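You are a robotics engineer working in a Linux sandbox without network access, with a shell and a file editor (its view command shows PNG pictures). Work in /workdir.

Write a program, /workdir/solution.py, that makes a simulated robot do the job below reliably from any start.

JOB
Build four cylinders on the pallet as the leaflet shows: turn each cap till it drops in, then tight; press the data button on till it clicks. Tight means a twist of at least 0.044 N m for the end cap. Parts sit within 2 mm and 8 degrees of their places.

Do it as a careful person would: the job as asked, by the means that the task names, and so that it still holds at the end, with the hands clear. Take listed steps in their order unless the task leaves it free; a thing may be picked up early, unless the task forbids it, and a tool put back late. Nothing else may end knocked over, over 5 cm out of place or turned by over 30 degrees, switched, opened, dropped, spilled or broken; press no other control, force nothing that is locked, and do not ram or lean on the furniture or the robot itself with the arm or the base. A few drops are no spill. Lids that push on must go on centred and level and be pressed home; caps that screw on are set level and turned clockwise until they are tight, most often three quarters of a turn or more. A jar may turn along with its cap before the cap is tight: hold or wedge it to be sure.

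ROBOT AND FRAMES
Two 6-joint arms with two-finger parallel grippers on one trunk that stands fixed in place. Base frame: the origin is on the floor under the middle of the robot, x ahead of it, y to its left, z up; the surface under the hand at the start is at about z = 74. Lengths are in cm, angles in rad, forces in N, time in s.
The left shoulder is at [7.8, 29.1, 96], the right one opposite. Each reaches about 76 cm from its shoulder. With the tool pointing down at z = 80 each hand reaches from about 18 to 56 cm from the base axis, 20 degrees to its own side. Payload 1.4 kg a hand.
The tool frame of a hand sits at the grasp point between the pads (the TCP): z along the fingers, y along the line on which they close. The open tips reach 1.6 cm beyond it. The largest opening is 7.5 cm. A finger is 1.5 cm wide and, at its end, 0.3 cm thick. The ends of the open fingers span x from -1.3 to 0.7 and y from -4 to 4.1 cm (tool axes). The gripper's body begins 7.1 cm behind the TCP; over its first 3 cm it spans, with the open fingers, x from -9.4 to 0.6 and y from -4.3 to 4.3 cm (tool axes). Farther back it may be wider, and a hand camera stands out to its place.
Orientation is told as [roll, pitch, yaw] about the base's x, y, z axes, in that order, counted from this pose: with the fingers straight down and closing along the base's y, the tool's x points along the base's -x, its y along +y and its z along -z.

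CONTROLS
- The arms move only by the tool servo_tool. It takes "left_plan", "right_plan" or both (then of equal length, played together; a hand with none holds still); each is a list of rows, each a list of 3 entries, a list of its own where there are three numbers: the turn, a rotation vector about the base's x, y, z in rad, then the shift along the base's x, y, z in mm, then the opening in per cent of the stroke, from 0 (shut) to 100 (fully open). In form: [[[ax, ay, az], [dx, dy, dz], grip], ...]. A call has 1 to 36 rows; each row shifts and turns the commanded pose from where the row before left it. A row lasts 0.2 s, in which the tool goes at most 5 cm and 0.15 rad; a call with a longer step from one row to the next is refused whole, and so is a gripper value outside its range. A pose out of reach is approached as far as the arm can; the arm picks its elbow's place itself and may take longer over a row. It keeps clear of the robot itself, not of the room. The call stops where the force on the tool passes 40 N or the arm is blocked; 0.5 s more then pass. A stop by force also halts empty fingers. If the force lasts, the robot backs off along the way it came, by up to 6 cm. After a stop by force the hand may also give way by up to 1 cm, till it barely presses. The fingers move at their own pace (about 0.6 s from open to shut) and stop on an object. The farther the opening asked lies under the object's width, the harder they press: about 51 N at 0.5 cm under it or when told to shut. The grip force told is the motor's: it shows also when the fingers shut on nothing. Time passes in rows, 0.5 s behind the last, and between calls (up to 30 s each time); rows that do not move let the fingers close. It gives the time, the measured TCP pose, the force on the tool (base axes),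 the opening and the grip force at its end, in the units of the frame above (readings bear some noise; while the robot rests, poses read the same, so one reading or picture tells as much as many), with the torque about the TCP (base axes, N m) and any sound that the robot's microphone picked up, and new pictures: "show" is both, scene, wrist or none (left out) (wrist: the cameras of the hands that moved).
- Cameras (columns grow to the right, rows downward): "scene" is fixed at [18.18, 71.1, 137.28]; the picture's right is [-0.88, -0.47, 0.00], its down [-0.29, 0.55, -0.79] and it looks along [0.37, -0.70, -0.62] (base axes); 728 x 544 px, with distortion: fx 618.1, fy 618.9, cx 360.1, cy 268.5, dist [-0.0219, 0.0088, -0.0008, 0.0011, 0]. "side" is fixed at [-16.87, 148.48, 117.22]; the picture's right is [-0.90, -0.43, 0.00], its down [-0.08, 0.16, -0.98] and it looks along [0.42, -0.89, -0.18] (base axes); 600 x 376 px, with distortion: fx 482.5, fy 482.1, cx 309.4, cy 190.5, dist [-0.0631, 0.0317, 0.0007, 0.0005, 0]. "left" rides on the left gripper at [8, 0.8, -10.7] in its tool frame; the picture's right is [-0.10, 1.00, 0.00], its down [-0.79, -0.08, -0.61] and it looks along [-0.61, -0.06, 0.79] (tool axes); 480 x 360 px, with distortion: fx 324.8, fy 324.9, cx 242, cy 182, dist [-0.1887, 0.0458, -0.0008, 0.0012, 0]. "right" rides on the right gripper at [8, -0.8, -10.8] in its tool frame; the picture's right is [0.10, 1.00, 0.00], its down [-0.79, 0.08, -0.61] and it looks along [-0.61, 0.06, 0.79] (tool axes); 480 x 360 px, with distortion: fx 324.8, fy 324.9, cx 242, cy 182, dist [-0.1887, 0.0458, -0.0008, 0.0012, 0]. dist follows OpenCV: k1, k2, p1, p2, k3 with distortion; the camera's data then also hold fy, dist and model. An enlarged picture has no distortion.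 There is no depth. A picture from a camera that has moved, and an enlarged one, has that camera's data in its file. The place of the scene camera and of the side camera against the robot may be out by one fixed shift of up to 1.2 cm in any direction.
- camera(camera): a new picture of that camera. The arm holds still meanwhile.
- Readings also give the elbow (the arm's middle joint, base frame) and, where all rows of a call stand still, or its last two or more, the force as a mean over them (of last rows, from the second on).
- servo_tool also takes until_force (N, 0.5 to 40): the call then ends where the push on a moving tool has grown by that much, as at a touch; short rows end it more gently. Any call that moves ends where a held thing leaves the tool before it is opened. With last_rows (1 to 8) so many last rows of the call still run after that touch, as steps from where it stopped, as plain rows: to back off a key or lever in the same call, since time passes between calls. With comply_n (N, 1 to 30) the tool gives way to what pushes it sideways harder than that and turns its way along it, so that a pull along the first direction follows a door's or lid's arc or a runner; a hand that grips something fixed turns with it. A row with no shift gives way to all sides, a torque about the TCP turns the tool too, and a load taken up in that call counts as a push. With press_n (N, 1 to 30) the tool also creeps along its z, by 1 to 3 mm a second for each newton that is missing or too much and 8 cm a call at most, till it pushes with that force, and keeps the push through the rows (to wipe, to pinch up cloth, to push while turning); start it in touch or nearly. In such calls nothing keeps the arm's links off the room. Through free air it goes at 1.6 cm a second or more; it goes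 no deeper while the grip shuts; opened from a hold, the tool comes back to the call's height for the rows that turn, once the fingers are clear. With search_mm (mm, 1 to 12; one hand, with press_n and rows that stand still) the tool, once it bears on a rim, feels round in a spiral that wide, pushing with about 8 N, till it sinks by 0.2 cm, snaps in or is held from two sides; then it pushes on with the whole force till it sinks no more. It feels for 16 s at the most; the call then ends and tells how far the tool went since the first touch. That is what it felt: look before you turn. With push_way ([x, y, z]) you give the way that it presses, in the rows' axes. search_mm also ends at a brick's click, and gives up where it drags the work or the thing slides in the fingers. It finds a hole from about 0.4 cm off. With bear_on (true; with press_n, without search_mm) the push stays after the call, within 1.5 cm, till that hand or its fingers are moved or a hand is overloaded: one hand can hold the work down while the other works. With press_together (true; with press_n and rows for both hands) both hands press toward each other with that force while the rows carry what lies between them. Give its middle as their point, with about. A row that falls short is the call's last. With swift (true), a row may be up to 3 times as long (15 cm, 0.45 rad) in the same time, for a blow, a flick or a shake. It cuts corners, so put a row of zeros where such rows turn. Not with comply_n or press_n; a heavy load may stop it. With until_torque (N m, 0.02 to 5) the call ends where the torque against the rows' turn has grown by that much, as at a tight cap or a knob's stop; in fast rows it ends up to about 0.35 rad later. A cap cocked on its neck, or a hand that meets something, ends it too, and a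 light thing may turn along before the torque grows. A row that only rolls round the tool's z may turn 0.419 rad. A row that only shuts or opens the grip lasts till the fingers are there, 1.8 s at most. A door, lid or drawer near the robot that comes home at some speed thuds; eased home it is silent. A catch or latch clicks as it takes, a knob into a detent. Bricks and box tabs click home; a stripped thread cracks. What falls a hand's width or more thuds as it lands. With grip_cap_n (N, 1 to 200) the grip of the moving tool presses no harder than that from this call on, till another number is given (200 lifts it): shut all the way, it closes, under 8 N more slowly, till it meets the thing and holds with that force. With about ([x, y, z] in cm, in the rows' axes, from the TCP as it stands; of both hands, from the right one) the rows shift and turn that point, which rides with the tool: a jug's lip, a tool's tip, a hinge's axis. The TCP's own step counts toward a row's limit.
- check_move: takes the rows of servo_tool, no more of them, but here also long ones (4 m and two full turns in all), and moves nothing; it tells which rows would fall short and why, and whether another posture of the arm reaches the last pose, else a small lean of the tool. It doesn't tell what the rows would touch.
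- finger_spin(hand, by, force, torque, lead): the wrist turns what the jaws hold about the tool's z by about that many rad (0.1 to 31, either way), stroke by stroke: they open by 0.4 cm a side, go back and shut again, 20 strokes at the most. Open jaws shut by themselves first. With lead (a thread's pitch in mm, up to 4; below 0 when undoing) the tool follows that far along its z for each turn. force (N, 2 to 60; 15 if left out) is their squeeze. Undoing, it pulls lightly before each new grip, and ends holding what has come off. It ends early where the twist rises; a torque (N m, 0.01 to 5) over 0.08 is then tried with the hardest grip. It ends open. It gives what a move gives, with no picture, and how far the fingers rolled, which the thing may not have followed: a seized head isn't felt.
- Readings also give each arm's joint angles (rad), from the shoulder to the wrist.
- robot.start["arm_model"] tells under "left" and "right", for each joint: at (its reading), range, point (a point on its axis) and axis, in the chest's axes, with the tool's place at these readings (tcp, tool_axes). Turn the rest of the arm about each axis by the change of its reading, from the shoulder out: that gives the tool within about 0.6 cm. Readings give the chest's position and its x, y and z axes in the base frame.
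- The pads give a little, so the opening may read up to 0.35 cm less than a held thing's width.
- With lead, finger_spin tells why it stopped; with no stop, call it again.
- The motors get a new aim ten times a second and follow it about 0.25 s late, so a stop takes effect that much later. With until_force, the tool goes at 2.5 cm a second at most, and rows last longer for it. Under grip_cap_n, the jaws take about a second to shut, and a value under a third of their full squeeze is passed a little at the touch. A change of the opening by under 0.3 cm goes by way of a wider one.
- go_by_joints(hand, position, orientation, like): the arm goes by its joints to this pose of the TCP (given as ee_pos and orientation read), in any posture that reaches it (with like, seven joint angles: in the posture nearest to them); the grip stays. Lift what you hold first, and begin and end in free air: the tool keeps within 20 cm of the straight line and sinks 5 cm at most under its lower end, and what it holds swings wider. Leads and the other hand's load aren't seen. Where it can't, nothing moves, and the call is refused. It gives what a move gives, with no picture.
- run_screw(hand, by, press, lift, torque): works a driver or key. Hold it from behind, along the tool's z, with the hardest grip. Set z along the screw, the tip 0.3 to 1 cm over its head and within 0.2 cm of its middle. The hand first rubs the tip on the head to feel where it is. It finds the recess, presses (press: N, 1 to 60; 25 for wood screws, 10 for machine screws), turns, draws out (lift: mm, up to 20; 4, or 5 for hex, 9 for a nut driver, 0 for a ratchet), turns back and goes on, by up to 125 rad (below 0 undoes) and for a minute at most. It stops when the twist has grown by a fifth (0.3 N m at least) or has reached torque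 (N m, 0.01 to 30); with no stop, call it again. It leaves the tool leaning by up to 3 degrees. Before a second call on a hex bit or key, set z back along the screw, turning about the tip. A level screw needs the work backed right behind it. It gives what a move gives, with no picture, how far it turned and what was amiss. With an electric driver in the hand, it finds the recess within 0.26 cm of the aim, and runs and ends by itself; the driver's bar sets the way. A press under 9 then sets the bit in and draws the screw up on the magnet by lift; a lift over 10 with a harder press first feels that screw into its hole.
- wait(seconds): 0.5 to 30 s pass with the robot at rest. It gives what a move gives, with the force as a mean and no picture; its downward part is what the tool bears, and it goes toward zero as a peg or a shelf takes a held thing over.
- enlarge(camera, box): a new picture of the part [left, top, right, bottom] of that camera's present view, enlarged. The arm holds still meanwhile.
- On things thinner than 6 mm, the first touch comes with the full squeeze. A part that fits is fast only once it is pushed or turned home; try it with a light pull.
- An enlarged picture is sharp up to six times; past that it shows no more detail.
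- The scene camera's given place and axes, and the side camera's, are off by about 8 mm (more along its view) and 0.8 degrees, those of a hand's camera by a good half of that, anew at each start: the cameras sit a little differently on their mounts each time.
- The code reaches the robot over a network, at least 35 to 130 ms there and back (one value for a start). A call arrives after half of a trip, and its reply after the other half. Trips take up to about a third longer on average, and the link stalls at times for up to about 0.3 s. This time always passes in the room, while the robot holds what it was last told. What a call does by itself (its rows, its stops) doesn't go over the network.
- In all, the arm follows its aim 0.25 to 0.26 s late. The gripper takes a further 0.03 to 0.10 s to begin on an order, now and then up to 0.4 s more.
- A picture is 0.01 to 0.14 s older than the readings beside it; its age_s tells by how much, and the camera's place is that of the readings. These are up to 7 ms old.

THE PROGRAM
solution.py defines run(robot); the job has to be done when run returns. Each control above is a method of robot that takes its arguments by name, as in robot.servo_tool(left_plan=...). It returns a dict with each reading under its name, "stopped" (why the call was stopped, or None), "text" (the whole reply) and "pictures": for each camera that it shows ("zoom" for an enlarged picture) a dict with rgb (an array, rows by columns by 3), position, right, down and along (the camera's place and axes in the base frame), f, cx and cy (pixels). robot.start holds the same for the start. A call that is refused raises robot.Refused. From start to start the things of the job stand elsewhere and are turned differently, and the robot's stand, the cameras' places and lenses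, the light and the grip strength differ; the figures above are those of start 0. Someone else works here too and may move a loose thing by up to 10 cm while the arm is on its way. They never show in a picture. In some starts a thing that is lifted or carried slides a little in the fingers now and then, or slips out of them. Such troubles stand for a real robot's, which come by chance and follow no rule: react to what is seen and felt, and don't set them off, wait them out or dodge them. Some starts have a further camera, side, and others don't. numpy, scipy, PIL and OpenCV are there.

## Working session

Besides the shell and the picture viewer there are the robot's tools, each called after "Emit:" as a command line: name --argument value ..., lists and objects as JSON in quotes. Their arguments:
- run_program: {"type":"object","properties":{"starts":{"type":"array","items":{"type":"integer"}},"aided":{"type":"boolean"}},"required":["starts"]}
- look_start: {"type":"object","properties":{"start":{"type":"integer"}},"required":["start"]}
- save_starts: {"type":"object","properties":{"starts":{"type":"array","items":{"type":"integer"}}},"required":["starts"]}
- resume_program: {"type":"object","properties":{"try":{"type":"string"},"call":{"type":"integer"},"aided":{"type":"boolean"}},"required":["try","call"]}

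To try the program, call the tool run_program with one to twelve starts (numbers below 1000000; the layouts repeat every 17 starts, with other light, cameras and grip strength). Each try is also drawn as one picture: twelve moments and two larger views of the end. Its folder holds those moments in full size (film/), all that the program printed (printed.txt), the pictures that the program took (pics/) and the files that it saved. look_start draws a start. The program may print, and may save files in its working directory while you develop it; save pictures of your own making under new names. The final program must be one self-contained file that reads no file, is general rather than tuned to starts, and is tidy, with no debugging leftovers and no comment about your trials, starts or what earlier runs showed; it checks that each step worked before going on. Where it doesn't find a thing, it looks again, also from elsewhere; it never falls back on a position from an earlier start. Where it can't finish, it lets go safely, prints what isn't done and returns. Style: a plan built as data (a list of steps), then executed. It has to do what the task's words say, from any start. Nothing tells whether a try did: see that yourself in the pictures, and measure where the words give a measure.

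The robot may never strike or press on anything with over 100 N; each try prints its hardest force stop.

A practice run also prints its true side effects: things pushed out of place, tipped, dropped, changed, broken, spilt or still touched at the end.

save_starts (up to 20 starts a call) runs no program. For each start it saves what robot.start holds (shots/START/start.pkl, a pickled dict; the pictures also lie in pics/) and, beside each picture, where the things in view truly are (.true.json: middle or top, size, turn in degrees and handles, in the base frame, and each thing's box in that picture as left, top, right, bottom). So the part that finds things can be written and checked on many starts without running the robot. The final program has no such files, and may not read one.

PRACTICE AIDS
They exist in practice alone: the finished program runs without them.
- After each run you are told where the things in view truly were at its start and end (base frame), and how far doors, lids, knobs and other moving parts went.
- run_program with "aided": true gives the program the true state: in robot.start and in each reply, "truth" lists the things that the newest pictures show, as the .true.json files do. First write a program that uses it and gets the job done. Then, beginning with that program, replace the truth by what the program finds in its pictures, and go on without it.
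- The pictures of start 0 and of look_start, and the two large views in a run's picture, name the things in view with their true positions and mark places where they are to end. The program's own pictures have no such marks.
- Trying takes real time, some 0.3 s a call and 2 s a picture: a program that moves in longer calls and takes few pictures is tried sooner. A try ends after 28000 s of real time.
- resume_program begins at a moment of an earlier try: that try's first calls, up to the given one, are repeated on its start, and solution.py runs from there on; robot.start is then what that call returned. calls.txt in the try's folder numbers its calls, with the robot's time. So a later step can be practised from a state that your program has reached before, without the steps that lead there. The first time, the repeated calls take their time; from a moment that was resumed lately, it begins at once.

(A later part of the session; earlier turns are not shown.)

```bash
cd /workdir && cat src/e_job.py
```

```text
# ----------------------------------------------------------------------------------------- job

# Poses of the left hand as Hand.polar gives them; those of the right hand are their mirror images.
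PARK = (19.0, 0.55, 100.0, -0.25, 0.19)
LOOKOUTS = ((24.0, -0.45, 100.0, 0.0, 0.3), (24.0, -0.7, 101.0, 0.0, -0.05),
            (20.0, 0.0, 101.0, 0.0, 0.0), (38.0, -0.3, 99.0, 0.0, 0.3), (38.0, -0.8, 97.0, 0.0, 0.15))
TIGHT = 0.044                              # N m
THREAD = 0.8                               # how far a cap turns from dropping in to its stop
SUNK = 0.2                                 # a cap that stands no higher over its seat has dropped in
ATTEMPTS = 6


class Job:
    """What is known of the table, and the moves that the steps of the plan are made of."""

    def __init__(self, robot):
        self.hands = [Hand(robot, side) for side in ("left", "right")]
        self.scene = Eye(robot, "scene")
        self.pallet = None                             # its pose
        self.tapes = np.zeros(len(MIDDLES))            # the tape scores of all views of it
        self.filled = [[] for _ in range(PIN + 1)]     # the kinds that sit at each place
        self.loose = []
        self.stands = []                               # wherever a part has stood on the table
        self.mirages = []                              # sightings that a closer look did not bear out
        self.attempt = 0                               # how often the present step has failed
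        self.tried = []                                # (hand, point, yaw) of the present step's attempts
        self.taken_from = None                         # where the part that is held stood
        self.unseen = None                             # a place on which its last part did not show
        self.busy = None                               # the hand that is not parked

    # ---- finding things

    @property
    def middle(self):
        """The y midway between the two yellow tapes; the pallet's, if they have not shown."""
        return MIDDLES[self.tapes.argmax()] if self.tapes.max() > 0.08 else self.pallet.p[1]

    def missing(self):
        """The kinds of which more are needed than are known."""
        known = [part.kind for part in self.loose] + sum(self.filled, [hand.kind for hand in self.hands])
        return [kind for kind in KINDS if known.count(kind) < kind.count]

    def viewpoints(self):
        """Yields cameras, each after it has got a new view of the table."""
        for lookout in LOOKOUTS:
            for hand in sorted(self.hands, key=lambda hand: hand is not self.busy):
                self.take_over(hand)
                hand.travel(hand.mirrored(*lookout), None if hand.kind else STROKE)
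                yield hand
            if lookout is LOOKOUTS[0]:
                self.take_over(None)
                yield self.scene

    def survey(self, enough):
        """Looks for the pallet and the missing parts from one viewpoint after another."""
        found = False
        for rank, eye in enumerate(self.viewpoints()):
            pallet = self.find_pallet(eye)
            if pallet and not found:
                self.pallet, found = pallet, True
            if found:
                self.scan(eye, pallet, 0.82 if rank < 5 else 0.7)
                if enough():
                    return
        if not found:
            raise Trouble("the pallet was not found")

    def find_pallet(self, eye):
        """The pallet's pose as this camera sees it, or None."""
        area, facing = ((around(self.pallet.p, 16.0), self.pallet.R[:, 0]) if self.pallet
                        else (WORK_AREA, heading(0.0)))
        shot = eye.look()
        match = eye.find_pallet(shot, self.filled, area, facing)
        if not match.good():
            return None
        pallet, shot.camera = eye.level(match.pose, PLATE), eye.camera
        self.tapes += tape_scores(shot, pallet)
        return pallet

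    def scan(self, eye, pallet, least):
        """Goes over the camera's view piece by piece and notes the missing parts that match so well."""
        shift = self.pallet.p - (pallet or self.pallet).p      # all sightings are lined up by the pallet
        tried, screen = [], pallet_screen(self.pallet.shifted(-shift), self.filled)
        area = [(max(WORK_AREA[0][0], self.pallet.p[0] - 32.0), self.pallet.p[0] + 27.0),
                (self.pallet.p[1] - 48.0, self.pallet.p[1] + 48.0)]
        for middle in itertools.product((0.5, 0.2, 0.8), repeat=2):
            if not self.missing():
                break
            shot = eye.enlarge(eye.size * middle, 0.4 * eye.size[0])
            for kind in self.missing():
                for place in candidates(shot, kind, area):
                    if any(other is kind and norm(place - seen) < 1.5 for other, seen in tried):
                        continue
                    tried.append((kind, place))
                    match = not self.is_known(kind, place + shift) and eye.examine(shot, kind, place, 1.0, screen)
                    if match and match.good(least):
                        place = eye.grounded(match.pose, pallet is not None) + shift
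                        if not self.is_known(kind, place):
                            self.note(kind, place)

    def is_known(self, kind, place):
        """Whether a sighting is on the pallet, at a known part, or has twice proved false."""
        on_pallet = (np.abs((self.pallet.inv() @ place)[:2]) < PLATE_HALF).all()
        known = any(norm((part.place - place)[:2]) < (2 * kind.radius + 1.6 if part.kind is kind else 2.0)
                    for part in self.loose)
        return on_pallet or known or sum(other is kind and norm((seen - place)[:2]) < 3.2
                                         for other, seen in self.mirages) > 1

    def note(self, kind, place):
        self.loose.append(Loose(kind, place))
        self.stands.append(place)
        return self.loose[-1]

    def spot(self, place, height):
        """The point at this height over the plate in the middle of a pocket, or on the pin."""
        return self.pallet @ np.r_[(POCKETS + ((0.0, 0.0),))[place], height]

    def track_pallet(self, hand, *balls):
        """Fits the pallet anew in the view of a hand that is over it; returns a picture of the balls."""
        spread = [0.5, 0.5, 0.3, 0.01, 0.01, 0.02]
        for radius in (3.0, 6.0):
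            shots = [hand.look()] + ([hand.look(*balls)] if balls else [])
            match = fit_pallet(shots[:1], self.filled, self.pallet, spread, 0.35, hand.solids())
            if not match.good(0.7):
                match = max(match, pallet_near(shots[0], self.filled, self.pallet, radius, hand.solids()),
                            key=lambda m: m.quality)
            if match.good(0.6):
                break
            hand.rest(3)
        else:
            raise Trouble("the pallet is not where it was")
        if balls:
            match = fit_pallet(shots, self.filled, match.pose, spread, 0.15, hand.solids())
        self.pallet = hand.level(match.pose, PLATE)
        shots[-1].camera = hand.camera
        return shots[-1]

    def surround(self, place, kind):
        """What hides the lower edges of a part that sinks into its place."""
        rim = 1.45 if self.filled[place][:1] not in ([], [kind]) else -0.12
        return [drum(Pose(self.spot(place, 0.0)), 3.0, -3.0, 1.7 if kind is CAP else rim)]

    def sight(self, hand, place):
        """Looks at a place and at the held part; returns the place's middle at the plate's height."""
        kind = hand.kind
        shot = self.track_pallet(hand, (self.spot(place, 0.8), 2.8), kind.ball(hand.part.p, 0.5))
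        hand.check_hold(shot, self.surround(place, kind))
        middle = self.spot(place, 0.0)
        if self.filled[place]:
            base = Pose(self.spot(place, -POCKET_DEPTH))
            match = fit_part(shot, self.filled[place][0], base, [0.1, 0.1, 0.1, 0.005, 0.005, 1.0], 0.15,
                             hand.solids() + [drum(self.pallet, 20.0, -3.0, 0.0)])
            if match.good(0.6):
                middle = match.pose.p + UP * POCKET_DEPTH
        return middle

    # ---- carrying

    def take_over(self, hand):
        """Makes this hand the one that works; the other is parked."""
        if self.busy not in (None, hand):
            self.busy.travel(self.busy.mirrored(*PARK))
        self.busy = hand

    def come_over(self, hand, kind, place, height, yaw, lean, opening=None):
        """Takes the hand to where it holds a part of this kind at a height over the place."""
        self.take_over(hand)
        for _ in range(3):
            above = self.spot(place, height)
            if not hand.reaches(grasp_pose(kind, self.spot(place, kind.seat), yaw, lean), 0.2):
                break
            hand.travel(grasp_pose(kind, above, yaw, lean), opening)
            self.track_pallet(hand)
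            if norm(self.spot(place, height) - above) < 1.5:
                return
        raise Trouble("the pallet has moved away")

    def room(self):
        return Room(self.middle, self.pallet, self.filled, self.loose, self.tried)

    def choose(self, kind, place):
        """The part for this place and its carries, leaving the other places parts that suit them."""
        if not any(part.kind is kind for part in self.loose):
            self.survey(lambda: any(part.kind is kind for part in self.loose))
        parts = [part for part in self.loose if part.kind is kind]
        if not parts:
            raise Trouble(f"no {kind.name} was found")
        room = self.room()
        places = [place] + [step.place for step in PLAN if step.kind is kind and step.place != place
                            and kind not in self.filled[step.place]]
        ends = [self.spot(other, kind.seat) for other in places[:len(parts)]]
        costs = [[min([way.cost for way in room.carries(self.hands, kind, part.place, end)] + [4.0])
                  for part in parts] for end in ends]
        part = parts[linear_sum_assignment(costs)[1][0]]
        inward = unit(np.array([38.0, self.middle, TABLE]) - part.place)
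        for doubt in (0.0, 1.0, 2.0):          # at the edge of the reach, a closer look has to decide
            start = part.place + doubt * inward
            routes = [[way] for way in room.carries(self.hands, kind, start, ends[0])[:1]]
            if not routes or routes[0][0].cost > 2.0:
                for spot in room.free_spots(self.stands, (start + ends[0]) / 2, 4, kind.radius + 2.0):
                    routes += [[first, second] for first in room.carries(self.hands, kind, start, spot)[:1]
                               for second in room.carries(self.hands, kind, spot, ends[0])[:1]]
            if routes:
                part.place = start
                return part, min(routes, key=lambda route: route[-1].cost + 0.3 * route[0].cost + 0.8 * len(route))
        self.loose.remove(part)
        raise Trouble(f"no way was found to carry the {kind.name}")

    def fetch(self, kind, place):
        """Brings a part of this kind to well above the place; returns the hand that holds it."""
        for _ in range(ATTEMPTS + 2):
            part, route = self.choose(kind, place)
            for way in route:
                if not self.pick(way, part):
                    break
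                if way is route[-1]:
                    self.tried.append((way.hand, way.to, way.put))
                    self.come_over(way.hand, kind, place, max(kind.mouth + 2.0, 3.6), way.put, way.lean)
                    return way.hand
                part = self.set_down(way.hand, way.to, way.put, way.lean)
        raise Trouble(f"the {kind.name} could not be taken")

    def pick(self, way, part):
        """Takes the part; False if it stands elsewhere now, so that its carry has to be planned anew."""
        hand, kind = way.hand, part.kind
        self.take_over(hand)
        self.tried.append((hand, part.place, way.take))
        hand.travel(backed_off(grasp_pose(kind, part.place, way.take, way.lean), HOVER), kind.width + GAPE)
        self.loose.remove(part)
        screen = pallet_screen(self.pallet, self.filled)
        for _ in range(2):
            seen = hand.find_part(kind, part.place, screen, [other.place for other in self.loose if other.kind is kind])
            if seen and (norm(seen.p - part.place) > 3.0
                         or not hand.reaches(grasp_pose(kind, seen.p, way.take, way.lean), 0.3)):
                self.note(kind, seen.p)
                return False
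            self.taken_from = seen.p if seen else None
            if seen and hand.grasp(kind, seen, way.take, way.lean, screen):
                return True
        self.mirages.append((kind, part.place))
        raise Trouble(f"the {kind.name} is not where it was seen")

    def set_down(self, hand, spot, yaw, lean):
        """Stands the held part on the table and notes it there."""
        kind = hand.kind
        hand.travel(backed_off(grasp_pose(kind, spot, yaw, lean), HOVER))
        hand.check_hold()
        for height in (1.2, -0.3):
            hand.move(hand.placing(spot + UP * height), pace=1.0)
        place = np.r_[hand.part.p[:2], TABLE]
        hand.release()
        hand.move(backed_off(hand.pose, HOVER), pace=1.5)
        seen = hand.find_part(kind, place, pallet_screen(self.pallet, self.filled))
        if seen is None:
            raise Trouble(f"the {kind.name} was lost in setting it down")
        return self.note(kind, seen.p)

    def put_aside(self, hand):
        """Stands the held part on an open spot that the hand can reach as it holds it."""
        room, lean = self.room(), yaw_and_lean(hand.placing(hand.part.p).R)[1]
        spots = room.free_spots(self.stands, hand.pose.p, 10, hand.kind.radius + 1.2) + [self.taken_from]
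        ways = [(room.strain(hand, hand.kind, spot, swing, lean) + 0.05 * rank, swing, tuple(spot))
                for rank, spot in enumerate(spots) for swing in SWINGS]
        strain, swing, spot = min(ways, default=(np.inf, 0.0, None))
        if strain == np.inf:
            raise Trouble(f"no room was found to put the {hand.kind.name} down")
        self.set_down(hand, np.array(spot), bearing(spot - hand.base) + swing, lean)

    # ---- fitting

    def offset(self, hand, place):
        """How far the held part is from just meeting the rim of its place, by a new look."""
        middle = self.sight(hand, place)
        return hand.part.p - middle - UP * hand.kind.mouth

    def hover(self, hand, place, off, aim, slack, sunk=0.0):
        """Brings the held part from one offset to just over the other; returns where it has got to."""
        clear, swing = 0.4, 1.2
        for slack in slack + 0.015 * np.arange(9):
            miss = off - aim - UP * clear
            goal = hand.placing(hand.part.p - miss * (0.7 if norm(miss[:2]) < 0.15 else 1.0))
            if yaw_and_lean(goal.R)[1] > STEEPEST + 0.15 or not hand.reaches(goal.shifted(UP * swing), 0.0):
< truncated lines 285-317 >
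...from the part that has gone in, and draws them away."""
        self.filled[place].append(hand.kind)
        width = hand.kind.width
        hand.release()
        if hand.width < hand.opening - 0.3:    # caught in the bore, the fingers would lift the barrel
            hand.open(width + 0.1)
        hand.move(hand.pose.shifted(UP * 3.0), pace=0.8)

    def attend(self, place):
        """Has a hand over a place that is filled; returns it, with the yaw and the lean that suit it."""
        kind = self.filled[place][-1]
        home = self.spot(place, kind.seat)
        ways = self.room().carries(self.hands, kind, home, home)
        if not ways:
            raise Trouble(f"the {kind.name} is out of reach")
        way = min(ways, key=lambda way: way.cost - (way.hand is self.busy))
        self.tried += [(way.hand, home, way.put)] * (kind is not CAP)
        self.come_over(way.hand, kind, place, kind.seat + kind.bite + 3.0, way.put, way.lean, kind.span)
        return way.hand, way.put, way.lean

    def inspect(self, hand, place):
        """The pose of the last part of a place, and how high it stands over its seat."""
        kind = self.filled[place][-1]
        shot = self.track_pallet(hand, (self.spot(place, 1.1), 2.9))
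        home = Pose(self.spot(place, kind.seat))
        solids = hand.solids() + self.surround(place, kind)
        guesses = [home.shifted(UP * height) for height in np.arange(0.0, kind.mouth - kind.seat + 0.35, 0.7)]
        if kind is CAP:                    # off the middle, it lies with one side high
            guesses += [Pose(self.spot(place, kind.mouth - 0.05) + 0.15 * side, rot(0.095 * np.cross(side, UP)))
                        for side in circle(1.0, 0.0, 6)]
        match = max((fit_part(shot, kind, guess, [0.1, 0.1, 0.4, 0.04, 0.04, 1.0], 0.5, solids)
                     for guess in guesses), key=lambda m: m.weight)
        say("inspect", kind.name, match.pose.p - home.p, np.degrees(match.pose.axis[:2]), match.quality, match.samples, has_its_colour(shot, kind, match.pose), tr(home.p))
        if not match.good(0.5) or (kind is CAP and not has_its_colour(shot, kind, match.pose)):
            self.unseen = place
            raise Trouble(f"the {kind.name} is not seen on its place")
        return match.pose, match.pose.p[2] - home.p[2] + kind.radius * max(0.0, match.pose.tilt - 0.03)

    def bear_on(self, hand, place, yaw, lean, load):
        """Presses both fingertips on the last part of a place; returns their pose, its top, the load."""
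        kind, axes = self.filled[place][-1], tool_axes(yaw, lean)
        tips = axes @ [np.interp(lean, [-0.05, 0.05], [TIP_FAR, TIP_NEAR]), 0.0, TIP_Z + 0.05]
        top = self.inspect(hand, place)[0] @ (UP * kind.height)
        hand.dip(Pose(top + UP * 0.8 - tips, axes), 1.2, 1.2)
        top = self.inspect(hand, place)[0] @ (UP * kind.height)
        touch = Pose(top - tips, axes)
        load = min(load, hand.strongest(touch))
        hand.press((touch.shifted(UP * 0.5), 0.0), (touch, 0.0), (touch, load))
        say("pressed", load, hand.pose.p - touch.p, hand.reply[hand.name + "_force"], extra(hand))
        return touch, top, load

    def push(self, place, load):
        """Presses on the last part of a place; returns how high it then stands over its seat."""
        hand, yaw, lean = self.attend(place)
        self.bear_on(hand, place, yaw, lean, load)
        hand.rise(2.5)
        return self.inspect(hand, place)[1]

    def twist(self, hand, place, lean, load):
        """Presses both fingertips on the cap and turns them clockwise.

        Returns how far they went round on the cap, and whether it held them up in the end.
        """
        swing = min(0.6, self.sweep(hand, place, lean)[0] + 0.1)
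        touch, top, load = self.bear_on(hand, place, self.facing(hand, place) + swing, lean, load)
        turned, stopped = 0.0, None
        for angle in np.linspace(0.0, 2 * swing, int(2 * swing / 0.33) + 2)[1:]:
            goal = touch.turned(rot(-UP * angle), top)
            stopped = hand.press((goal, load), pace=0.9, until_torque=np.clip(0.0058 * load, 1.2 * TIGHT, 1.6 * TIGHT))
            say("turned", np.degrees(self.facing(hand, place) + swing - yaw_and_lean(hand.pose.R)[0]), hand.pose.p - goal.p, hand.reply[hand.name + "_force"], hand.reply[hand.name + "_wrist_torque"], tr(top), stopped)
            off = hand.pose.p - goal.p
            if "torque" in (stopped or "") or off[2] < -0.9:               # held up, or off the cap's edge
                break
            turned = angle
            if norm(off[:2]) > (0.9 if stopped else 0.5):                  # the tips must stay on the cap
                break
        hand.rise(2.5)
        return turned, "torque" in (stopped or "")

    def facing(self, hand, place):
        return bearing(self.spot(place, 0.0) - hand.base)

    def sweep(self, hand, place, lean):
        """The swings, in clockwise order, at which the hand can work on the cap of a place."""
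        return self.room().sweep(hand, self.spot(place, CAP.seat), min(lean, STEEPEST - 0.01))[1]

    def pinch(self, hand, place, side, lean):
        """Closes the fingers lightly on a barrel and its cap: being equally wide, they line up."""
        barrel = self.filled[place][0]
        swing, lean = self.room().stance(hand, barrel, self.spot(place, 0.0), side * PI / 4, min(lean, STEEPEST))
        yaw = self.facing(hand, place) + swing
        hand.opening = barrel.width + 2.2
        hand.move(grasp_pose(barrel, self.spot(place, 2.6), yaw, lean), pace=1.8)
        self.track_pallet(hand)
        if not hand.settle(grasp_pose(barrel, self.spot(place, barrel.seat + 0.3), yaw, lean), 0.2):
            raise Trouble("the fingers did not get round the barrel")
        hand.opening = 0.0
        hand.rest(4, grip_cap_n=8.0)
        say("pinched", hand.width, tr(self.spot(place, 0.0)))
        hand.open(barrel.width + 2.2)
        hand.move(hand.pose.shifted(UP * 3.2), pace=1.2)
        say("unpinched", tr(self.spot(place, 0.0)))

    def lay_cap(self, hand, place):
        """Lays the held cap on the middle of its barrel and opens the fingers."""
        off = self.hover(hand, place, self.offset(hand, place), np.zeros(3), 0.1)
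        hand.move(hand.pose.shifted(-UP * off[2]), pace=0.4)
        self.filled[place].append(CAP)
        hand.release()
        say("laid", tr(self.spot(place, 0.0)))

    def lift_cap(self, hand, place, cap, yaw, lean):
        """Takes the cap that lies on a barrel by its rim, and lifts it off; False if that fails."""
        axes = tool_axes(yaw, lean)
        rim = cap @ (UP * CAP.height) - UP * CAP.radius * abs(cap.axis @ axes[:, 1])
        rim[2] = max(rim[2] - 0.22, self.spot(place, BARREL_TOP + 0.3)[2])
        goal = Pose(rim - axes @ [0.3 * np.clip(lean / 0.35, -1, 1), 0.0, TIP_Z + 0.25 * np.tan(abs(lean))], axes)
        hand.opening = CAP.width + GAPE
        if norm(rotvec(axes @ hand.pose.R.T)) > 0.15:
            hand.move(hand.pose.shifted(UP * max(0.0, goal.p[2] + 1.6 - hand.pose.p[2])),
                      goal.shifted(UP * 1.6), pace=1.8)
            self.track_pallet(hand)
        for _ in range(3):
            if hand.settle(goal):
                hand.opening = CAP.width - 0.6
                hand.rest(4, grip_cap_n=CAP.squeeze)
                say("regrip", hand.width, hand.pose.p - goal.p, rim[2] - PLATE, tr(self.spot(place, 0.0)))
                if hand.width < CAP.width - 0.3:
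                    goal = goal.shifted(-0.06 * UP)
                elif hand.pose.p[2] - goal.p[2] + rim[2] > self.spot(place, BARREL_TOP + 0.15)[2]:
                    hand.kind, hand.grip = self.filled[place].pop(), hand.pose.inv() @ cap
                    hand.move(hand.pose.shifted(UP * 1.0), pace=0.5)
                    say("lifted", hand.width, tr(self.spot(place, 0.0)))
                    return True
                hand.open(CAP.width + GAPE)                            # it missed, or has the barrel too
        return False

    # ---- the steps

    def prepare(self, step):
        for hand in self.hands:
            hand.travel(hand.mirrored(*PARK))
        for hand in self.hands:
            hand.calibrate([hand.mirrored(*pose) for pose in (PARK,) + LOOKOUTS[:3]])
            hand.travel(hand.mirrored(*PARK))
        self.pallet = self.find_pallet(self.scene)
        self.survey(lambda: not self.missing())

    def set_in(self, step):
        kind, place = step.kind, step.place
        if kind in self.filled[place]:
            hand = self.attend(place)[0]
        else:
            hand = self.fetch(kind, place)
            self.try_in(hand, place)
            self.let_go(hand, place)
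        play = 0.15 + 0.25 * (kind.mouth - kind.seat)
        if self.inspect(hand, place)[1] > play and self.push(place, 5.0) > play:
            raise Trouble(f"the {kind.name} does not sit home")

    def press_home(self, step):
        for load in (10.0, 18.0, 26.0):
            if self.push(step.place, load) < 0.1 and any(hand.clicked for hand in self.hands):
                return
        raise Trouble("the data button did not click")

    def turn_in(self, step):
        """Tries the cap on its barrel, a twelfth of a turn farther each time, till it drops in."""
        place = step.place
        if CAP in self.filled[place]:
            hand, _, lean = self.attend(place)
        else:
            hand = self.fetch(CAP, place)
            lean = yaw_and_lean(hand.pose.R)[1]
            self.lay_cap(hand, place)
        sweep = self.sweep(hand, place, lean)
        for _ in range(10):
            cap, height = self.inspect(hand, place)
            swing = wrap(yaw_and_lean(hand.pose.R)[0] - self.facing(hand, place))
            if height > SUNK and cap.tilt > 0.045:
                hand.move(hand.pose.shifted(UP * 2.0), pace=1.2)
                for side in (1, -1) if swing > 0 else (-1, 1):
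                    self.pinch(hand, place, side, lean)
                cap, height = self.inspect(hand, place)
                swing = wrap(yaw_and_lean(hand.pose.R)[0] - self.facing(hand, place))
            if height <= SUNK:
                hand.move(hand.pose.shifted(UP * 2.0), pace=1.2)
                return
            # The cap is the same every four notches, so three notches back are as one onward.
            start, end = min(zip(sweep, np.roll(sweep, -1) if len(sweep) == 4 else sweep[1:]),
                             key=lambda turn: 0.02 * abs(turn[0] - swing) + (cap.tilt > 0.045)
                             * abs(cap.axis @ heading(self.facing(hand, place) + turn[0] + PI / 2)))
            if self.lift_cap(hand, place, cap, self.facing(hand, place) + start, lean):
                raised = hand.pose.shifted(UP * 0.6)
                hand.move(raised, raised.turned(rot(UP * (end - start)), hand.part.p), pace=1.5)
                self.lay_cap(hand, place)
        raise Trouble("the end cap would not drop in")

    def tighten(self, step):
        """Turns the cap till it has twice in a row held the fingers up with more twist than is asked.

        A stretched arm feels that badly; there the fingertips go on till they must have slipped.
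        """
        if self.attempt:                       # after trouble, the cap may no longer be in
            self.turn_in(step)
        hand, _, lean = self.attend(step.place)
        turned, holds = 0.0, 0
        for load in (14.0,) * 8 + (17.0,) * 4:
            angle, held = self.twist(hand, step.place, lean, load)
            turned, holds = turned + angle, (holds + 1) * held
            if holds == 2 or turned > 5 * THREAD:
                break
        else:
            raise Trouble("the end cap did not get tight")
        if self.inspect(hand, step.place)[1] > SUNK:
            raise Trouble("the end cap has come out of its barrel")

    # ---- going through the plan

    def get_clear(self, hand):
        """Opens the fingers from anything but a part that they rightly hold, and lifts the hand."""
        if not hand.holds():
            hand.kind, hand.opening = None, max(hand.opening, hand.width + 1.0)
        hand.rest(3)
        hand.rise(np.clip(CRUISE - hand.pose.p[2], 0.0, 5.0))

    def empty(self, hand):
        if hand.kind:
            self.take_over(hand)
            self.put_aside(hand)

    def recover(self):
        """After trouble: gets the working hand clear and empty, and looks the table over again."""
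        if self.busy:
            self.get_clear(self.busy)
        place, self.unseen = self.unseen, None
        kind = None if place is None else self.filled[place].pop()
        try:
            self.survey(lambda: not self.missing())
        finally:
            if kind in self.missing():         # as it has not turned up on the table, it is there after all
                self.filled[place].append(kind)
        for hand in self.hands:
            self.empty(hand)

    def carry_out(self, step):
        """Does a step, recovering from trouble a few times; returns the last trouble, or None."""
        trouble, self.tried = None, []
        for self.attempt in range(ATTEMPTS):
            try:
                if trouble:
                    self.recover()
                return step.action(self, step)
            except Trouble as raised:
                trouble = raised
                print(f"{step}: {trouble}")
                say("TROUBLE", trouble)
        return trouble

    def finish(self):
        """Puts down whatever is still held and parks the hands."""
        for hand in sorted(self.hands, key=lambda hand: hand is not self.busy):
            for tidy in (self.get_clear, self.empty, lambda hand: hand.travel(hand.mirrored(*PARK))):
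                try:
                    tidy(hand)
                except Trouble as trouble:
                    print(f"in clearing up: {trouble}")


@dataclass(frozen=True)
class Step:
    action: object
    kind: Kind = None
    place: int = None

    def __str__(self):
        if self.kind is None:
            return "find the pallet and the parts"
        return f"{self.kind.name} on the pin" if self.place == PIN else f"{self.kind.name} at pocket {self.place + 1}"


BARRELS = (WIDE_BARREL, WIDE_BARREL, NARROW_BARREL, NARROW_BARREL)
PISTONS = (LARGE_PISTON, LARGE_PISTON, SMALL_PISTON, SMALL_PISTON)
FAR_FIRST = (0, 2, 3, 1)
PLAN = ([Step(Job.prepare), Step(Job.set_in, BUTTON, PIN), Step(Job.press_home, BUTTON, PIN)]
        + [Step(Job.set_in, BARRELS[pocket], pocket) for pocket in FAR_FIRST]
        + [Step(Job.set_in, PISTONS[pocket], pocket) for pocket in FAR_FIRST]
        + [Step(Job.set_in, SPRING, pocket) for pocket in FAR_FIRST]
        + [Step(action, CAP, pocket) for pocket in FAR_FIRST for action in (Job.turn_in, Job.tighten)])


def run(robot):
    job, steps = Job(robot), list(PLAN)
    while steps and job.carry_out(steps[0]) is None:
        steps.pop(0)
    job.finish()
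    if steps:
        print("Not done: " + "; ".join(str(step) for step in steps))
```

```bash
cd /workdir && sed -n 280,322p src/e_job.py; python3 sm.py 044_start52 'STEP|TROUBLE|inspect|laid|turned|PLACE|regrip|lifted|pinched|pressed' 200 | awk 'f||/STEP.*15/{f=1;print}' | head -150
```

```text
        clear, swing = 0.4, 1.2
        for slack in slack + 0.015 * np.arange(9):
            miss = off - aim - UP * clear
            goal = hand.placing(hand.part.p - miss * (0.7 if norm(miss[:2]) < 0.15 else 1.0))
            if yaw_and_lean(goal.R)[1] > STEEPEST + 0.15 or not hand.reaches(goal.shifted(UP * swing), 0.0):
                raise Trouble(f"the {hand.kind.name} lies too askew in the fingers")
            hand.dip(goal, swing + sunk, swing)
            off, sunk = self.offset(hand, place), 0.0
            say("hover", hand.kind.name, off, np.degrees(hand.part.axis[:2]), aim)
            if norm((off - aim)[:2]) < slack and off[2] < 1.4 and hand.part.tilt < 0.04:
                return off
        if norm((off - aim)[:2]) > 0.3 or off[2] > 1.4 or hand.part.tilt > 0.07:
            raise Trouble(f"the {hand.kind.name} could not be held over its place")
        return off

    def try_in(self, hand, place):
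        """Centres the held part just over its place and lowers it, till it goes in."""
        kind = hand.kind
        depth = kind.mouth - kind.let_go
        off, drift, sunk = self.offset(hand, place), np.zeros(3), 0.0
        for misses in range(12):
            aim = -drift / (misses + 0.6) + 0.06 * (misses > 3) * heading(2.4 * misses)
            off = self.hover(hand, place, off, aim, 0.07, sunk)
            if kind in PISTONS:                # the fingertips have to stay out of the bore
                depth = np.clip(kind.mouth + hand.lowest - hand.part.p[2] - BARREL_TOP - 0.3, 0.5, depth)
            sunk = max(off[2] + depth, 0.0)
            hand.move(hand.pose.shifted(-UP * sunk), pace=0.4)
            landed = self.offset(hand, place)
            say("peck", kind.name, landed, np.degrees(hand.part.axis[:2]), tr(hand.part.p))
            if landed[2] < -max(0.4 * depth, 0.24):
                return
            ray = hand.part.p - hand.camera.p  # resting on the rim, it shows exactly where it came down
            drift += np.clip(landed - landed[2] * ray / ray[2] - off, -0.12, 0.12) * [1, 1, 0]
        hand.move(hand.pose.shifted(UP * (sunk + 0.9)), pace=0.8)
        raise Trouble(f"the {kind.name} would not go in")

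    def let_go(self, hand, place):
        """Opens the fingers from the part that has gone in, and draws them away."""
        self.filled[place].append(hand.kind)
        width = hand.kind.width
        hand.release()
        if hand.width < hand.opening - 0.3:    # caught in the bore, the fingers would lift the barrel
            hand.open(width + 0.1)
[804] STEP 15 end cap at pocket 1
[826] laid barrel 42.1,8.1 z78.7 y-20 t0 cap 42.0,7.9 z80.4 y90 t6
[828] inspect end cap [-0.17,-0.15,0.38] [4.23,4.19] 0.99 82 True barrel 42.1,8.1 z78.7 y-20 t0 cap 42.0,7.9 z80.4 y90 t6
[834] pinched 3.93 barrel 42.1,8.0 z78.8 y-20 t0 cap 42.0,8.0 z80.3 y91 t6
[836] unpinched barrel 42.1,8.0 z78.7 y-20 t0 cap 42.0,8.0 z80.3 y91 t6
[841] pinched 3.96 barrel 42.1,8.0 z78.8 y-21 t0 cap 42.0,8.0 z80.3 y91 t6
[843] unpinched barrel 42.1,8.0 z78.7 y-21 t0 cap 42.0,8.0 z80.3 y90 t5
[845] inspect end cap [-0.11,-0.15,0.24] [4.91,2.66] 0.92 80 True barrel 42.1,8.0 z78.7 y-21 t0 cap 42.0,8.0 z80.3 y90 t5
[850] regrip 3.88 [-0.07,0.26,-0.24] 2.21 barrel 42.1,7.9 z78.8 y-23 t1 cap 42.0,7.9 z80.4 y89 t5
[851] lifted 3.88 barrel 42.2,7.9 z79.3 y-23 t1 cap 42.0,7.9 z81.0 y89 t6
[874] laid barrel 42.1,8.1 z78.7 y-52 t0 cap 41.3,8.2 z80.4 y56 t3
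[876] inspect end cap [-0.34,-0.12,0.02] [4.91,-0.73] 0.46 82 True barrel 42.1,8.1 z78.7 y-52 t0 cap 41.3,8.2 z80.4 y56 t3
[876] TROUBLE the end cap is not seen on its place
[1003] TROUBLE the end cap is not where it was seen
[1197] laid barrel 42.2,8.0 z78.7 y-52 t0 cap 41.7,7.8 z80.4 y56 t6
[1199] inspect end cap [-0.05,0.08,1.18] [1.71,0.72] 0.53 70 True barrel 42.2,8.0 z78.7 y-52 t0 cap 41.7,7.8 z80.4 y56 t6
[1203] regrip 3.83 [-0.08,-0.05,0.0] 3.18 barrel 42.2,8.0 z78.7 y-52 t0 cap 41.7,7.5 z80.4 y85 t9
[1204] lifted 3.83 barrel 42.2,8.0 z78.7 y-52 t0 cap 41.7,7.5 z80.4 y85 t9
[1234] TROUBLE the end cap could not be held over its place
[1237] PLACE end cap [39.7,8.7,79.7] 47
[1411] PLACE end cap [24.6,-9.4,74.4] 0
[1450] laid barrel 42.2,8.0 z78.7 y-49 t0 cap 39.1,9.1 z79.5 y84 t38
[1452] inspect end cap [0.15,0.01,0.61] [8.69,-6.55] 0.91 82 True barrel 42.2,8.0 z78.7 y-49 t0 cap 39.1,9.1 z79.5 y84 t38
[1453] PLACE end cap [39.0,9.4,79.5] 37
[1459] pinched 3.95 barrel 42.2,8.0 z78.7 y-49 t0 cap 39.1,9.4 z79.4 y93 t34
[1461] unpinched barrel 42.2,8.0 z78.7 y-49 t0 cap 39.1,9.4 z79.4 y93 t33
[1466] pinched 3.95 barrel 42.0,8.0 z78.8 y-51 t1
[1468] unpinched barrel 42.0,8.0 z78.7 y-51 t0
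[1470] inspect end cap [-0.02,0.1,0.21] [0.58,-5.3] 0.95 82 True barrel 42.0,8.0 z78.7 y-51 t0
[1475] regrip 3.86 [0.01,0.2,-0.04] 2.1 barrel 42.1,7.9 z78.8 y-53 t1
[1476] lifted 3.86 barrel 42.1,7.9 z78.7 y-54 t0
[1487] laid barrel 42.1,8.0 z78.7 y-55 t0
[1489] inspect end cap [-0.2,0.1,0.28] [4.75,-2.72] 0.98 82 True barrel 42.1,8.0 z78.7 y-55 t0
[1495] pinched 3.93 barrel 42.0,8.0 z78.8 y-55 t1
[1497] unpinched barrel 42.0,8.0 z78.7 y-55 t0
[1502] pinched 3.95 barrel 42.0,8.1 z78.8 y-54 t0
[1504] unpinched barrel 42.0,8.1 z78.7 y-54 t0
[1506] inspect end cap [-0.12,0.08,0.28] [5.48,-1.4] 0.93 82 True barrel 42.0,8.1 z78.7 y-54 t0
[1513] regrip 3.88 [-0.16,-0.06,-0.32] 2.27 barrel 42.0,8.1 z78.8 y-54 t0
[1516] regrip 3.86 [-0.02,-0.03,0.04] 2.27 barrel 42.0,8.1 z78.7 y-54 t0
[1517] lifted 3.86 barrel 42.0,8.1 z78.7 y-54 t0
[1531] laid barrel 42.0,8.1 z78.7 y-54 t0
[1533] inspect end cap [0.03,0.01,-0.01] [0.31,-0.17] 0.99 82 True barrel 42.0,8.1 z78.7 y-54 t0
[1534] STEP 16 end cap at pocket 1
[1538] inspect end cap [0.08,0.04,-0.05] [0.12,0.36] 0.98 80 True barrel 42.0,8.1 z78.7 y-54 t0
[1541] inspect end cap [0.02,0.03,-0.0] [0.54,0.25] 0.95 75 True barrel 42.0,8.1 z78.7 y-54 t0
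[1542] pressed 14.0 [-0.17,-0.09,-0.15] [1.0, 0.3, 14.7]
[1543] turned 16.38 [-0.15,-0.04,-0.16] [-0.5, 0.1, 12.9] [0.04, 0.16, 0.01] barrel 42.0,8.1 z78.7 y-54 t0 None
[1544] turned 34.19 [-0.16,-0.08,-0.14] [0.8, -0.2, 12.7] [0.07, 0.15, 0.06] barrel 42.0,8.1 z78.7 y-55 t0 None
[1545] turned 50.9 [-0.1,-0.07,-0.14] [-0.9, -0.1, 10.9] [0.02, 0.09, 0.07] barrel 42.0,8.1 z78.7 y-57 t0 None
[1546] turned 68.66 [0.04,-0.25,-0.13] [3.4, -2.9, 13.5] [0.12, 0.21, 0.1] barrel 42.1,8.1 z78.7 y-60 t0 None
[1549] inspect end cap [0.01,0.04,-0.01] [-0.2,-0.38] 0.96 80 True barrel 42.1,8.1 z78.7 y-60 t0
[1552] inspect end cap [0.08,0.05,-0.04] [0.44,-0.1] 0.97 79 True barrel 42.1,8.1 z78.7 y-60 t0
[1553] pressed 14.0 [-0.26,0.21,-0.18] [-3.0, 1.4, 14.1]
[1554] turned 2.85 [-0.13,-0.16,0.3] [0.9, 0.5, -1.1] [-0.01, 0.04, -0.05] barrel 42.1,8.1 z78.7 y-62 t0 stopped in row 3 (left hand): the torque grew by the amount asked; the commanded pose is now th
[1557] inspect end cap [0.13,-0.01,-0.1] [0.69,0.32] 0.96 75 True barrel 42.1,8.1 z78.7 y-62 t0
[1560] inspect end cap [0.14,-0.0,-0.11] [0.7,0.55] 0.96 78 True barrel 42.1,8.1 z78.7 y-62 t0
[1561] pressed 14.0 [-0.02,0.08,-0.15] [-3.6, 1.4, 13.0]
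[1562] turned 2.78 [0.11,-0.23,0.34] [0.2, 0.6, 0.3] [-0.01, -0.02, -0.02] barrel 42.1,8.0 z78.7 y-63 t0 stopped in row 3 (left hand): the torque grew by the amount asked; the commanded pose is now th
[1565] inspect end cap [0.13,-0.01,-0.11] [1.03,0.52] 0.97 78 True barrel 42.1,8.0 z78.7 y-63 t0
[1565] STEP 17 end cap at pocket 3
[1594] laid barrel 42.2,-3.0 z78.7 y-122 t0 cap 42.1,-3.1 z80.4 y95 t0
[1596] inspect end cap [0.04,-0.01,0.34] [0.28,0.45] 0.95 82 True barrel 42.2,-3.0 z78.7 y-122 t0 cap 42.1,-3.1 z80.4 y95 t0
[1600] regrip 3.83 [0.06,0.11,-0.1] 2.36 barrel 42.2,-3.0 z78.7 y-122 t0 cap 42.3,-3.1 z80.4 y95 t0
[1601] lifted 3.83 barrel 42.2,-3.0 z78.7 y-122 t0 cap 42.1,-3.2 z80.9 y95 t1
[1618] laid barrel 42.2,-3.0 z78.7 y-122 t0 cap 42.2,-3.1 z80.4 y65 t7
[1620] inspect end cap [0.05,-0.12,0.38] [5.18,5.8] 0.98 82 True barrel 42.2,-3.0 z78.7 y-122 t0 cap 42.2,-3.1 z80.4 y65 t7
[1626] pinched 3.94 barrel 42.1,-3.0 z78.8 y-122 t0 cap 42.1,-3.1 z80.4 y65 t7
[1628] unpinched barrel 42.1,-3.0 z78.7 y-122 t0 cap 42.1,-3.1 z80.4 y65 t7
[1633] pinched 3.94 barrel 42.1,-3.1 z78.8 y-121 t0 cap 42.1,-3.1 z80.3 y63 t6
[1635] unpinched barrel 42.1,-3.1 z78.7 y-121 t0 cap 42.1,-3.1 z80.3 y63 t5
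[1637] inspect end cap [-0.02,-0.07,0.34] [4.94,1.94] 0.9 82 True barrel 42.1,-3.1 z78.7 y-121 t0 cap 42.1,-3.1 z80.3 y63 t5
[1643] regrip 3.88 [0.02,-0.02,-0.2] 2.37 barrel 42.2,-3.1 z78.7 y-123 t0 cap 42.2,-3.3 z80.3 y62 t4
[1644] lifted 3.88 barrel 42.2,-3.1 z78.7 y-123 t0 cap 42.0,-3.4 z80.8 y62 t4
[1652] laid barrel 42.1,-3.1 z78.7 y-122 t0 cap 42.1,-3.1 z80.0 y35 t0
[1654] inspect end cap [0.06,-0.0,-0.02] [0.34,0.0] 0.99 82 True barrel 42.1,-3.1 z78.7 y-122 t0 cap 42.1,-3.1 z80.0 y35 t0
[1655] STEP 18 end cap at pocket 3
[1659] inspect end cap [0.02,-0.01,0.01] [-0.01,0.21] 0.95 82 True barrel 42.1,-3.1 z78.7 y-122 t0 cap 42.1,-3.1 z80.0 y35 t0
[1662] inspect end cap [0.02,-0.05,0.06] [0.1,0.63] 0.96 79 True barrel 42.1,-3.1 z78.7 y-122 t0 cap 42.1,-3.1 z80.0 y35 t0
[1663] pressed 14.0 [-0.38,-0.05,-0.06] [-3.5, -1.1, 15.0]
[1664] turned 16.58 [-0.26,-0.04,-0.09] [-1.8, 0.0, 16.8] [-0.14, -0.06, 0.06] barrel 42.2,-3.1 z78.7 y-123 t0 cap 42.2,-3.1 z80.0 y18 t0 None
[1665] turned 33.87 [-0.17,0.01,-0.08] [-4.7, -3.0, 14.9] [0.06, 0.02, 0.08] barrel 42.2,-3.1 z78.7 y-124 t0 cap 42.2,-3.1 z80.0 y1 t0 None
[1666] turned 51.01 [0.02,-0.03,-0.04] [2.8, 3.7, 16.2] [-0.13, 0.07, 0.12] barrel 42.2,-3.1 z78.7 y-125 t0 cap 42.2,-3.1 z80.0 y-13 t0 None
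[1667] turned 68.41 [0.26,-0.01,-0.09] [0.3, 0.0, 16.5] [0.01, -0.01, 0.07] barrel 42.2,-3.1 z78.7 y-128 t0 cap 42.2,-3.1 z80.0 y-16 t0 None
[1670] inspect end cap [0.1,0.01,-0.08] [0.35,-0.23] 0.98 81 True barrel 42.2,-3.1 z78.7 y-128 t0 cap 42.2,-3.1 z80.0 y-16 t0
[1673] inspect end cap [0.1,-0.01,-0.03] [0.32,0.57] 0.98 80 True barrel 42.2,-3.1 z78.7 y-128 t0 cap 42.2,-3.1 z80.0 y-16 t0
[1674] pressed 14.0 [-0.05,-0.27,-0.02] [0.1, -0.3, 15.1]
[1675] turned 1.48 [0.12,-0.37,0.43] [-0.5, 0.2, 0.1] [-0.02, -0.06, -0.02] barrel 42.2,-3.1 z78.7 y-130 t0 cap 42.2,-3.1 z80.0 y-18 t0 stopped in row 2 (right hand): the torque grew by the amount ask
[1678] inspect end cap [0.1,0.01,-0.02] [0.36,0.62] 0.97 79 True barrel 42.2,-3.1 z78.7 y-130 t0 cap 42.2,-3.1 z80.0 y-18 t0
[1681] inspect end cap [0.09,0.01,-0.01] [0.32,0.67] 0.96 82 True barrel 42.2,-3.1 z78.7 y-130 t0 cap 42.2,-3.1 z80.0 y-18 t0
[1682] pressed 14.0 [-0.15,-0.05,-0.02] [0.8, 0.0, 16.3]
[1683] turned 1.34 [0.03,-0.06,0.38] [0.2, 0.5, 0.1] [0.01, -0.04, -0.03] barrel 42.2,-3.0 z78.7 y-132 t0 cap 42.2,-3.0 z80.0 y-20 t0 stopped in row 3 (right hand): the torque grew by the amount asked
[1686] inspect end cap [0.09,0.04,-0.03] [0.19,0.54] 0.98 82 True barrel 42.2,-3.0 z78.7 y-132 t0 cap 42.2,-3.0 z80.0 y-20 t0
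[1686] STEP 19 end cap at pocket 4
[1706] laid barrel 35.4,8.2 z79.1 y66 t10 cap 35.3,8.3 z80.7 y-165 t13
[1708] inspect end cap [-0.07,0.17,0.78] [-3.59,12.72] 0.97 76 True barrel 35.4,8.2 z79.1 y66 t10 cap 35.3,8.3 z80.7 y-165 t13
[1713] pinched 3.96 barrel 35.4,8.1 z78.8 y65 t0 cap 35.5,8.1 z80.4 y-165 t5
[1715] unpinched barrel 35.4,8.1 z78.7 y65 t0 cap 35.6,8.1 z80.3 y-164 t6
[1720] pinched 3.94 barrel 35.4,8.1 z78.8 y67 t1 cap 35.4,8.0 z80.4 y-164 t6
[1721] PLACE end cap [39.1,15.8,75.5] 158
[1722] PLACE end cap [38.9,16.6,74.4] 180
[1722] unpinched barrel 35.4,8.1 z78.7 y67 t0 cap 35.4,8.0 z80.3 y-163 t6
[1724] inspect end cap [0.01,-0.13,0.26] [-4.18,3.6] 0.92 80 True barrel 35.4,8.1 z78.7 y67 t0 cap 35.4,8.0 z80.3 y-163 t6
[1729] regrip 3.87 [0.07,0.02,-0.06] 2.24 barrel 35.4,8.1 z78.7 y67 t0 cap 35.4,8.0 z80.4 y-163 t6
[1730] lifted 3.87 barrel 35.4,8.1 z78.7 y66 t0 cap 35.3,8.1 z80.8 y-163 t6
[1744] laid barrel 35.4,8.1 z78.7 y66 t0 cap 35.4,8.1 z80.4 y167 t0
[1746] inspect end cap [-0.04,-0.02,0.3] [-0.51,-0.43] 0.91 81 True barrel 35.4,8.1 z78.7 y66 t0 cap 35.4,8.1 z80.4 y167 t0
[1751] regrip 3.87 [-0.14,0.11,-0.08] 2.31 barrel 35.4,8.1 z78.7 y66 t0 cap 35.2,8.0 z80.4 y166 t0
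[1752] lifted 3.87 barrel 35.4,8.1 z78.7 y66 t0 cap 35.1,8.1 z80.8 y166 t0
[1763] laid barrel 35.4,8.1 z78.7 y66 t0 cap 35.4,8.1 z80.4 y-103 t0
[1765] inspect end cap [0.04,0.03,0.34] [0.31,-0.09] 0.96 80 True barrel 35.4,8.1 z78.7 y66 t0 cap 35.4,8.1 z80.4 y-103 t0
[1770] regrip 3.88 [-0.02,0.12,-0.07] 2.37 barrel 35.4,8.1 z78.7 y66 t0 cap 35.4,8.2 z80.4 y-103 t1
[1771] lifted 3.88 barrel 35.4,8.1 z78.7 y66 t0 cap 35.1,8.4 z80.8 y-103 t2
[1785] laid barrel 35.4,8.1 z78.7 y66 t0 cap 35.5,8.0 z80.3 y-133 t5
[1787] inspect end cap [0.15,-0.08,0.29] [-4.13,1.39] 0.93 81 True barrel 35.4,8.1 z78.7 y66 t0 cap 35.5,8.0 z80.3 y-133 t5
[1792] pinched 3.96 barrel 35.4,7.9 z78.8 y67 t0 cap 35.5,7.9 z80.3 y-134 t4
[1794] unpinched barrel 35.4,7.9 z78.7 y67 t0 cap 35.5,7.9 z80.3 y-133 t4
[1799] pinched 3.96 barrel 35.5,8.0 z78.8 y67 t0 cap 35.5,7.9 z80.3 y-133 t4
[1801] unpinched barrel 35.5,8.0 z78.7 y67 t0 cap 35.5,8.0 z80.0 y-133 t0
[1803] inspect end cap [0.01,-0.1,-0.05] [-0.26,-0.35] 0.95 80 True barrel 35.5,8.0 z78.7 y67 t0 cap 35.5,8.0 z80.0 y-133 t0
[1804] STEP 20 end cap at pocket 4
[1808] inspect end cap [0.12,-0.0,-0.13] [0.11,0.58] 0.94 82 True barrel 35.5,8.0 z78.7 y67 t0 cap 35.5,8.0 z80.0 y-133 t0
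[1811] inspect end cap [0.1,-0.06,-0.05] [0.16,0.34] 0.97 74 True barrel 35.5,8.0 z78.7 y67 t0 cap 35.5,8.0 z80.0 y-133 t0
[1812] pressed 14.0 [-0.07,0.18,-0.09] [0.5, -0.2, 14.1]
[1813] turned 16.32 [-0.12,-0.0,-0.1] [0.1, 0.2, 13.4] [0.08, 0.17, 0.05] barrel 35.5,7.9 z78.7 y67 t0 cap 35.5,7.9 z80.0 y-149 t0 None
[1814] turned 34.43 [-0.11,-0.09,-0.09] [1.6, 0.1, 14.1] [0.13, 0.21, 0.04] barrel 35.4,8.0 z78.7 y66 t0 cap 35.4,8.0 z80.0 y-167 t0 None
[1815] turned 51.15 [-0.0,-0.13,-0.09] [-1.2, -0.9, 13.0] [0.0, 0.05, 0.09] barrel 35.5,8.0 z78.7 y64 t0 cap 35.5,8.0 z80.0 y179 t0 None
[1816] turned 68.9 [0.2,-0.32,-0.06] [0.5, -1.5, 13.4] [0.06, 0.17, 0.07] barrel 35.5,8.0 z78.7 y62 t0 cap 35.5,8.0 z80.0 y177 t0 None
[1819] inspect end cap [0.03,-0.03,-0.05] [-0.14,-0.25] 0.96 80 True barrel 35.5,8.0 z78.7 y62 t0 cap 35.5,8.0 z80.0 y177 t0
[1822] inspect end cap [0.07,-0.0,-0.08] [0.05,-0.06] 0.96 78 True barrel 35.5,8.0 z78.7 y62 t0 cap 35.5,8.0 z80.0 y177 t0
[1823] pressed 14.0 [-0.09,-0.08,-0.13] [-1.0, 0.0, 15.8]
[1824] turned 2.73 [0.13,-0.3,0.27] [-0.2, 0.6, 1.0] [0.0, 0.0, -0.03] barrel 35.5,8.0 z78.7 y61 t0 cap 35.5,8.0 z80.0 y176 t0 stopped in row 3 (left hand): the torque grew by the amount asked; the co
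[1827] inspect end cap [0.14,-0.03,-0.11] [0.07,0.24] 0.96 79 True barrel 35.5,8.0 z78.7 y61 t0 cap 35.5,8.0 z80.0 y176 t0
[1830] inspect end cap [0.15,-0.02,-0.12] [-0.13,0.28] 0.96 78 True barrel 35.5,8.0 z78.7 y61 t0 cap 35.5,8.0 z80.0 y176 t0
[1831] pressed 14.0 [-0.19,-0.04,-0.11] [-0.2, -0.5, 13.9]
[1832] turned 1.62 [0.0,-0.23,0.29] [0.2, -1.1, 0.1] [0.01, -0.01, 0.05] barrel 35.5,8.0 z78.7 y60 t0 cap 35.5,8.0 z80.0 y175 t0 stopped in row 3 (left hand): the torque grew by the amount asked; the 
[1835] inspect end cap [0.15,-0.03,-0.13] [-0.03,0.15] 0.96 79 True barrel 35.5,8.0 z78.7 y60 t0 cap 35.5,8.0 z80.0 y175 t0
[1835] STEP 21 end cap at pocket 2
[1907] PLACE end cap [38.4,16.8,76.0] 179
[1909] PLACE end cap [35.5,-3.1,82.6] 180
[1916] PLACE end cap [35.4,-3.2,81.2] 179
[1923] laid barrel 35.5,-3.1 z78.7 y64 t0 cap 35.3,-3.0 z80.4 y-85 t180
[1925] inspect end cap [-0.2,0.07,-0.01] [0.65,0.35] 0.78 80 True barrel 35.5,-3.1 z78.7 y64 t0 cap 35.3,-3.0 z80.4 y-85 t180
[1926] STEP 22 end cap at pocket 2
[1930] inspect end cap [-0.24,0.11,0.07] [0.4,-0.07] 0.82 80 True barrel 35.5,-3.1 z78.7 y64 t0 cap 35.3,-3.0 z80.4 y-85 t180
[1933] inspect end cap [-0.23,0.09,0.05] [0.02,0.17] 0.75 77 True barrel 35.5,-3.1 z78.7 y64 t0 cap 35.3,-3.0 z80.4 y-85 t180
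[1934] pressed 14.0 [-0.12,0.14,0.18] [-2.3, 3.4, 14.3]
[1935] turned 1.54 [-0.02,-0.06,0.67] [0.7, -0.4, 0.5] [0.03, -0.01, -0.01] barrel 35.5,-3.2 z78.7 y63 t0 cap 35.3,-3.1 z80.4 y-88 t180 stopped in row 3 (left hand): the torque grew by the amount aske
[1938] inspect end cap [-0.19,-0.01,0.07] [0.22,0.32] 0.76 79 True barrel 35.5,-3.2 z78.7 y63 t0 cap 35.3,-3.1 z80.4 y-88 t180
[1941] inspect end cap [-0.17,-0.05,0.03] [0.02,0.15] 0.81 79 True barrel 35.5,-3.2 z78.7 y63 t0 cap 35.3,-3.1 z80.4 y-88 t180
```

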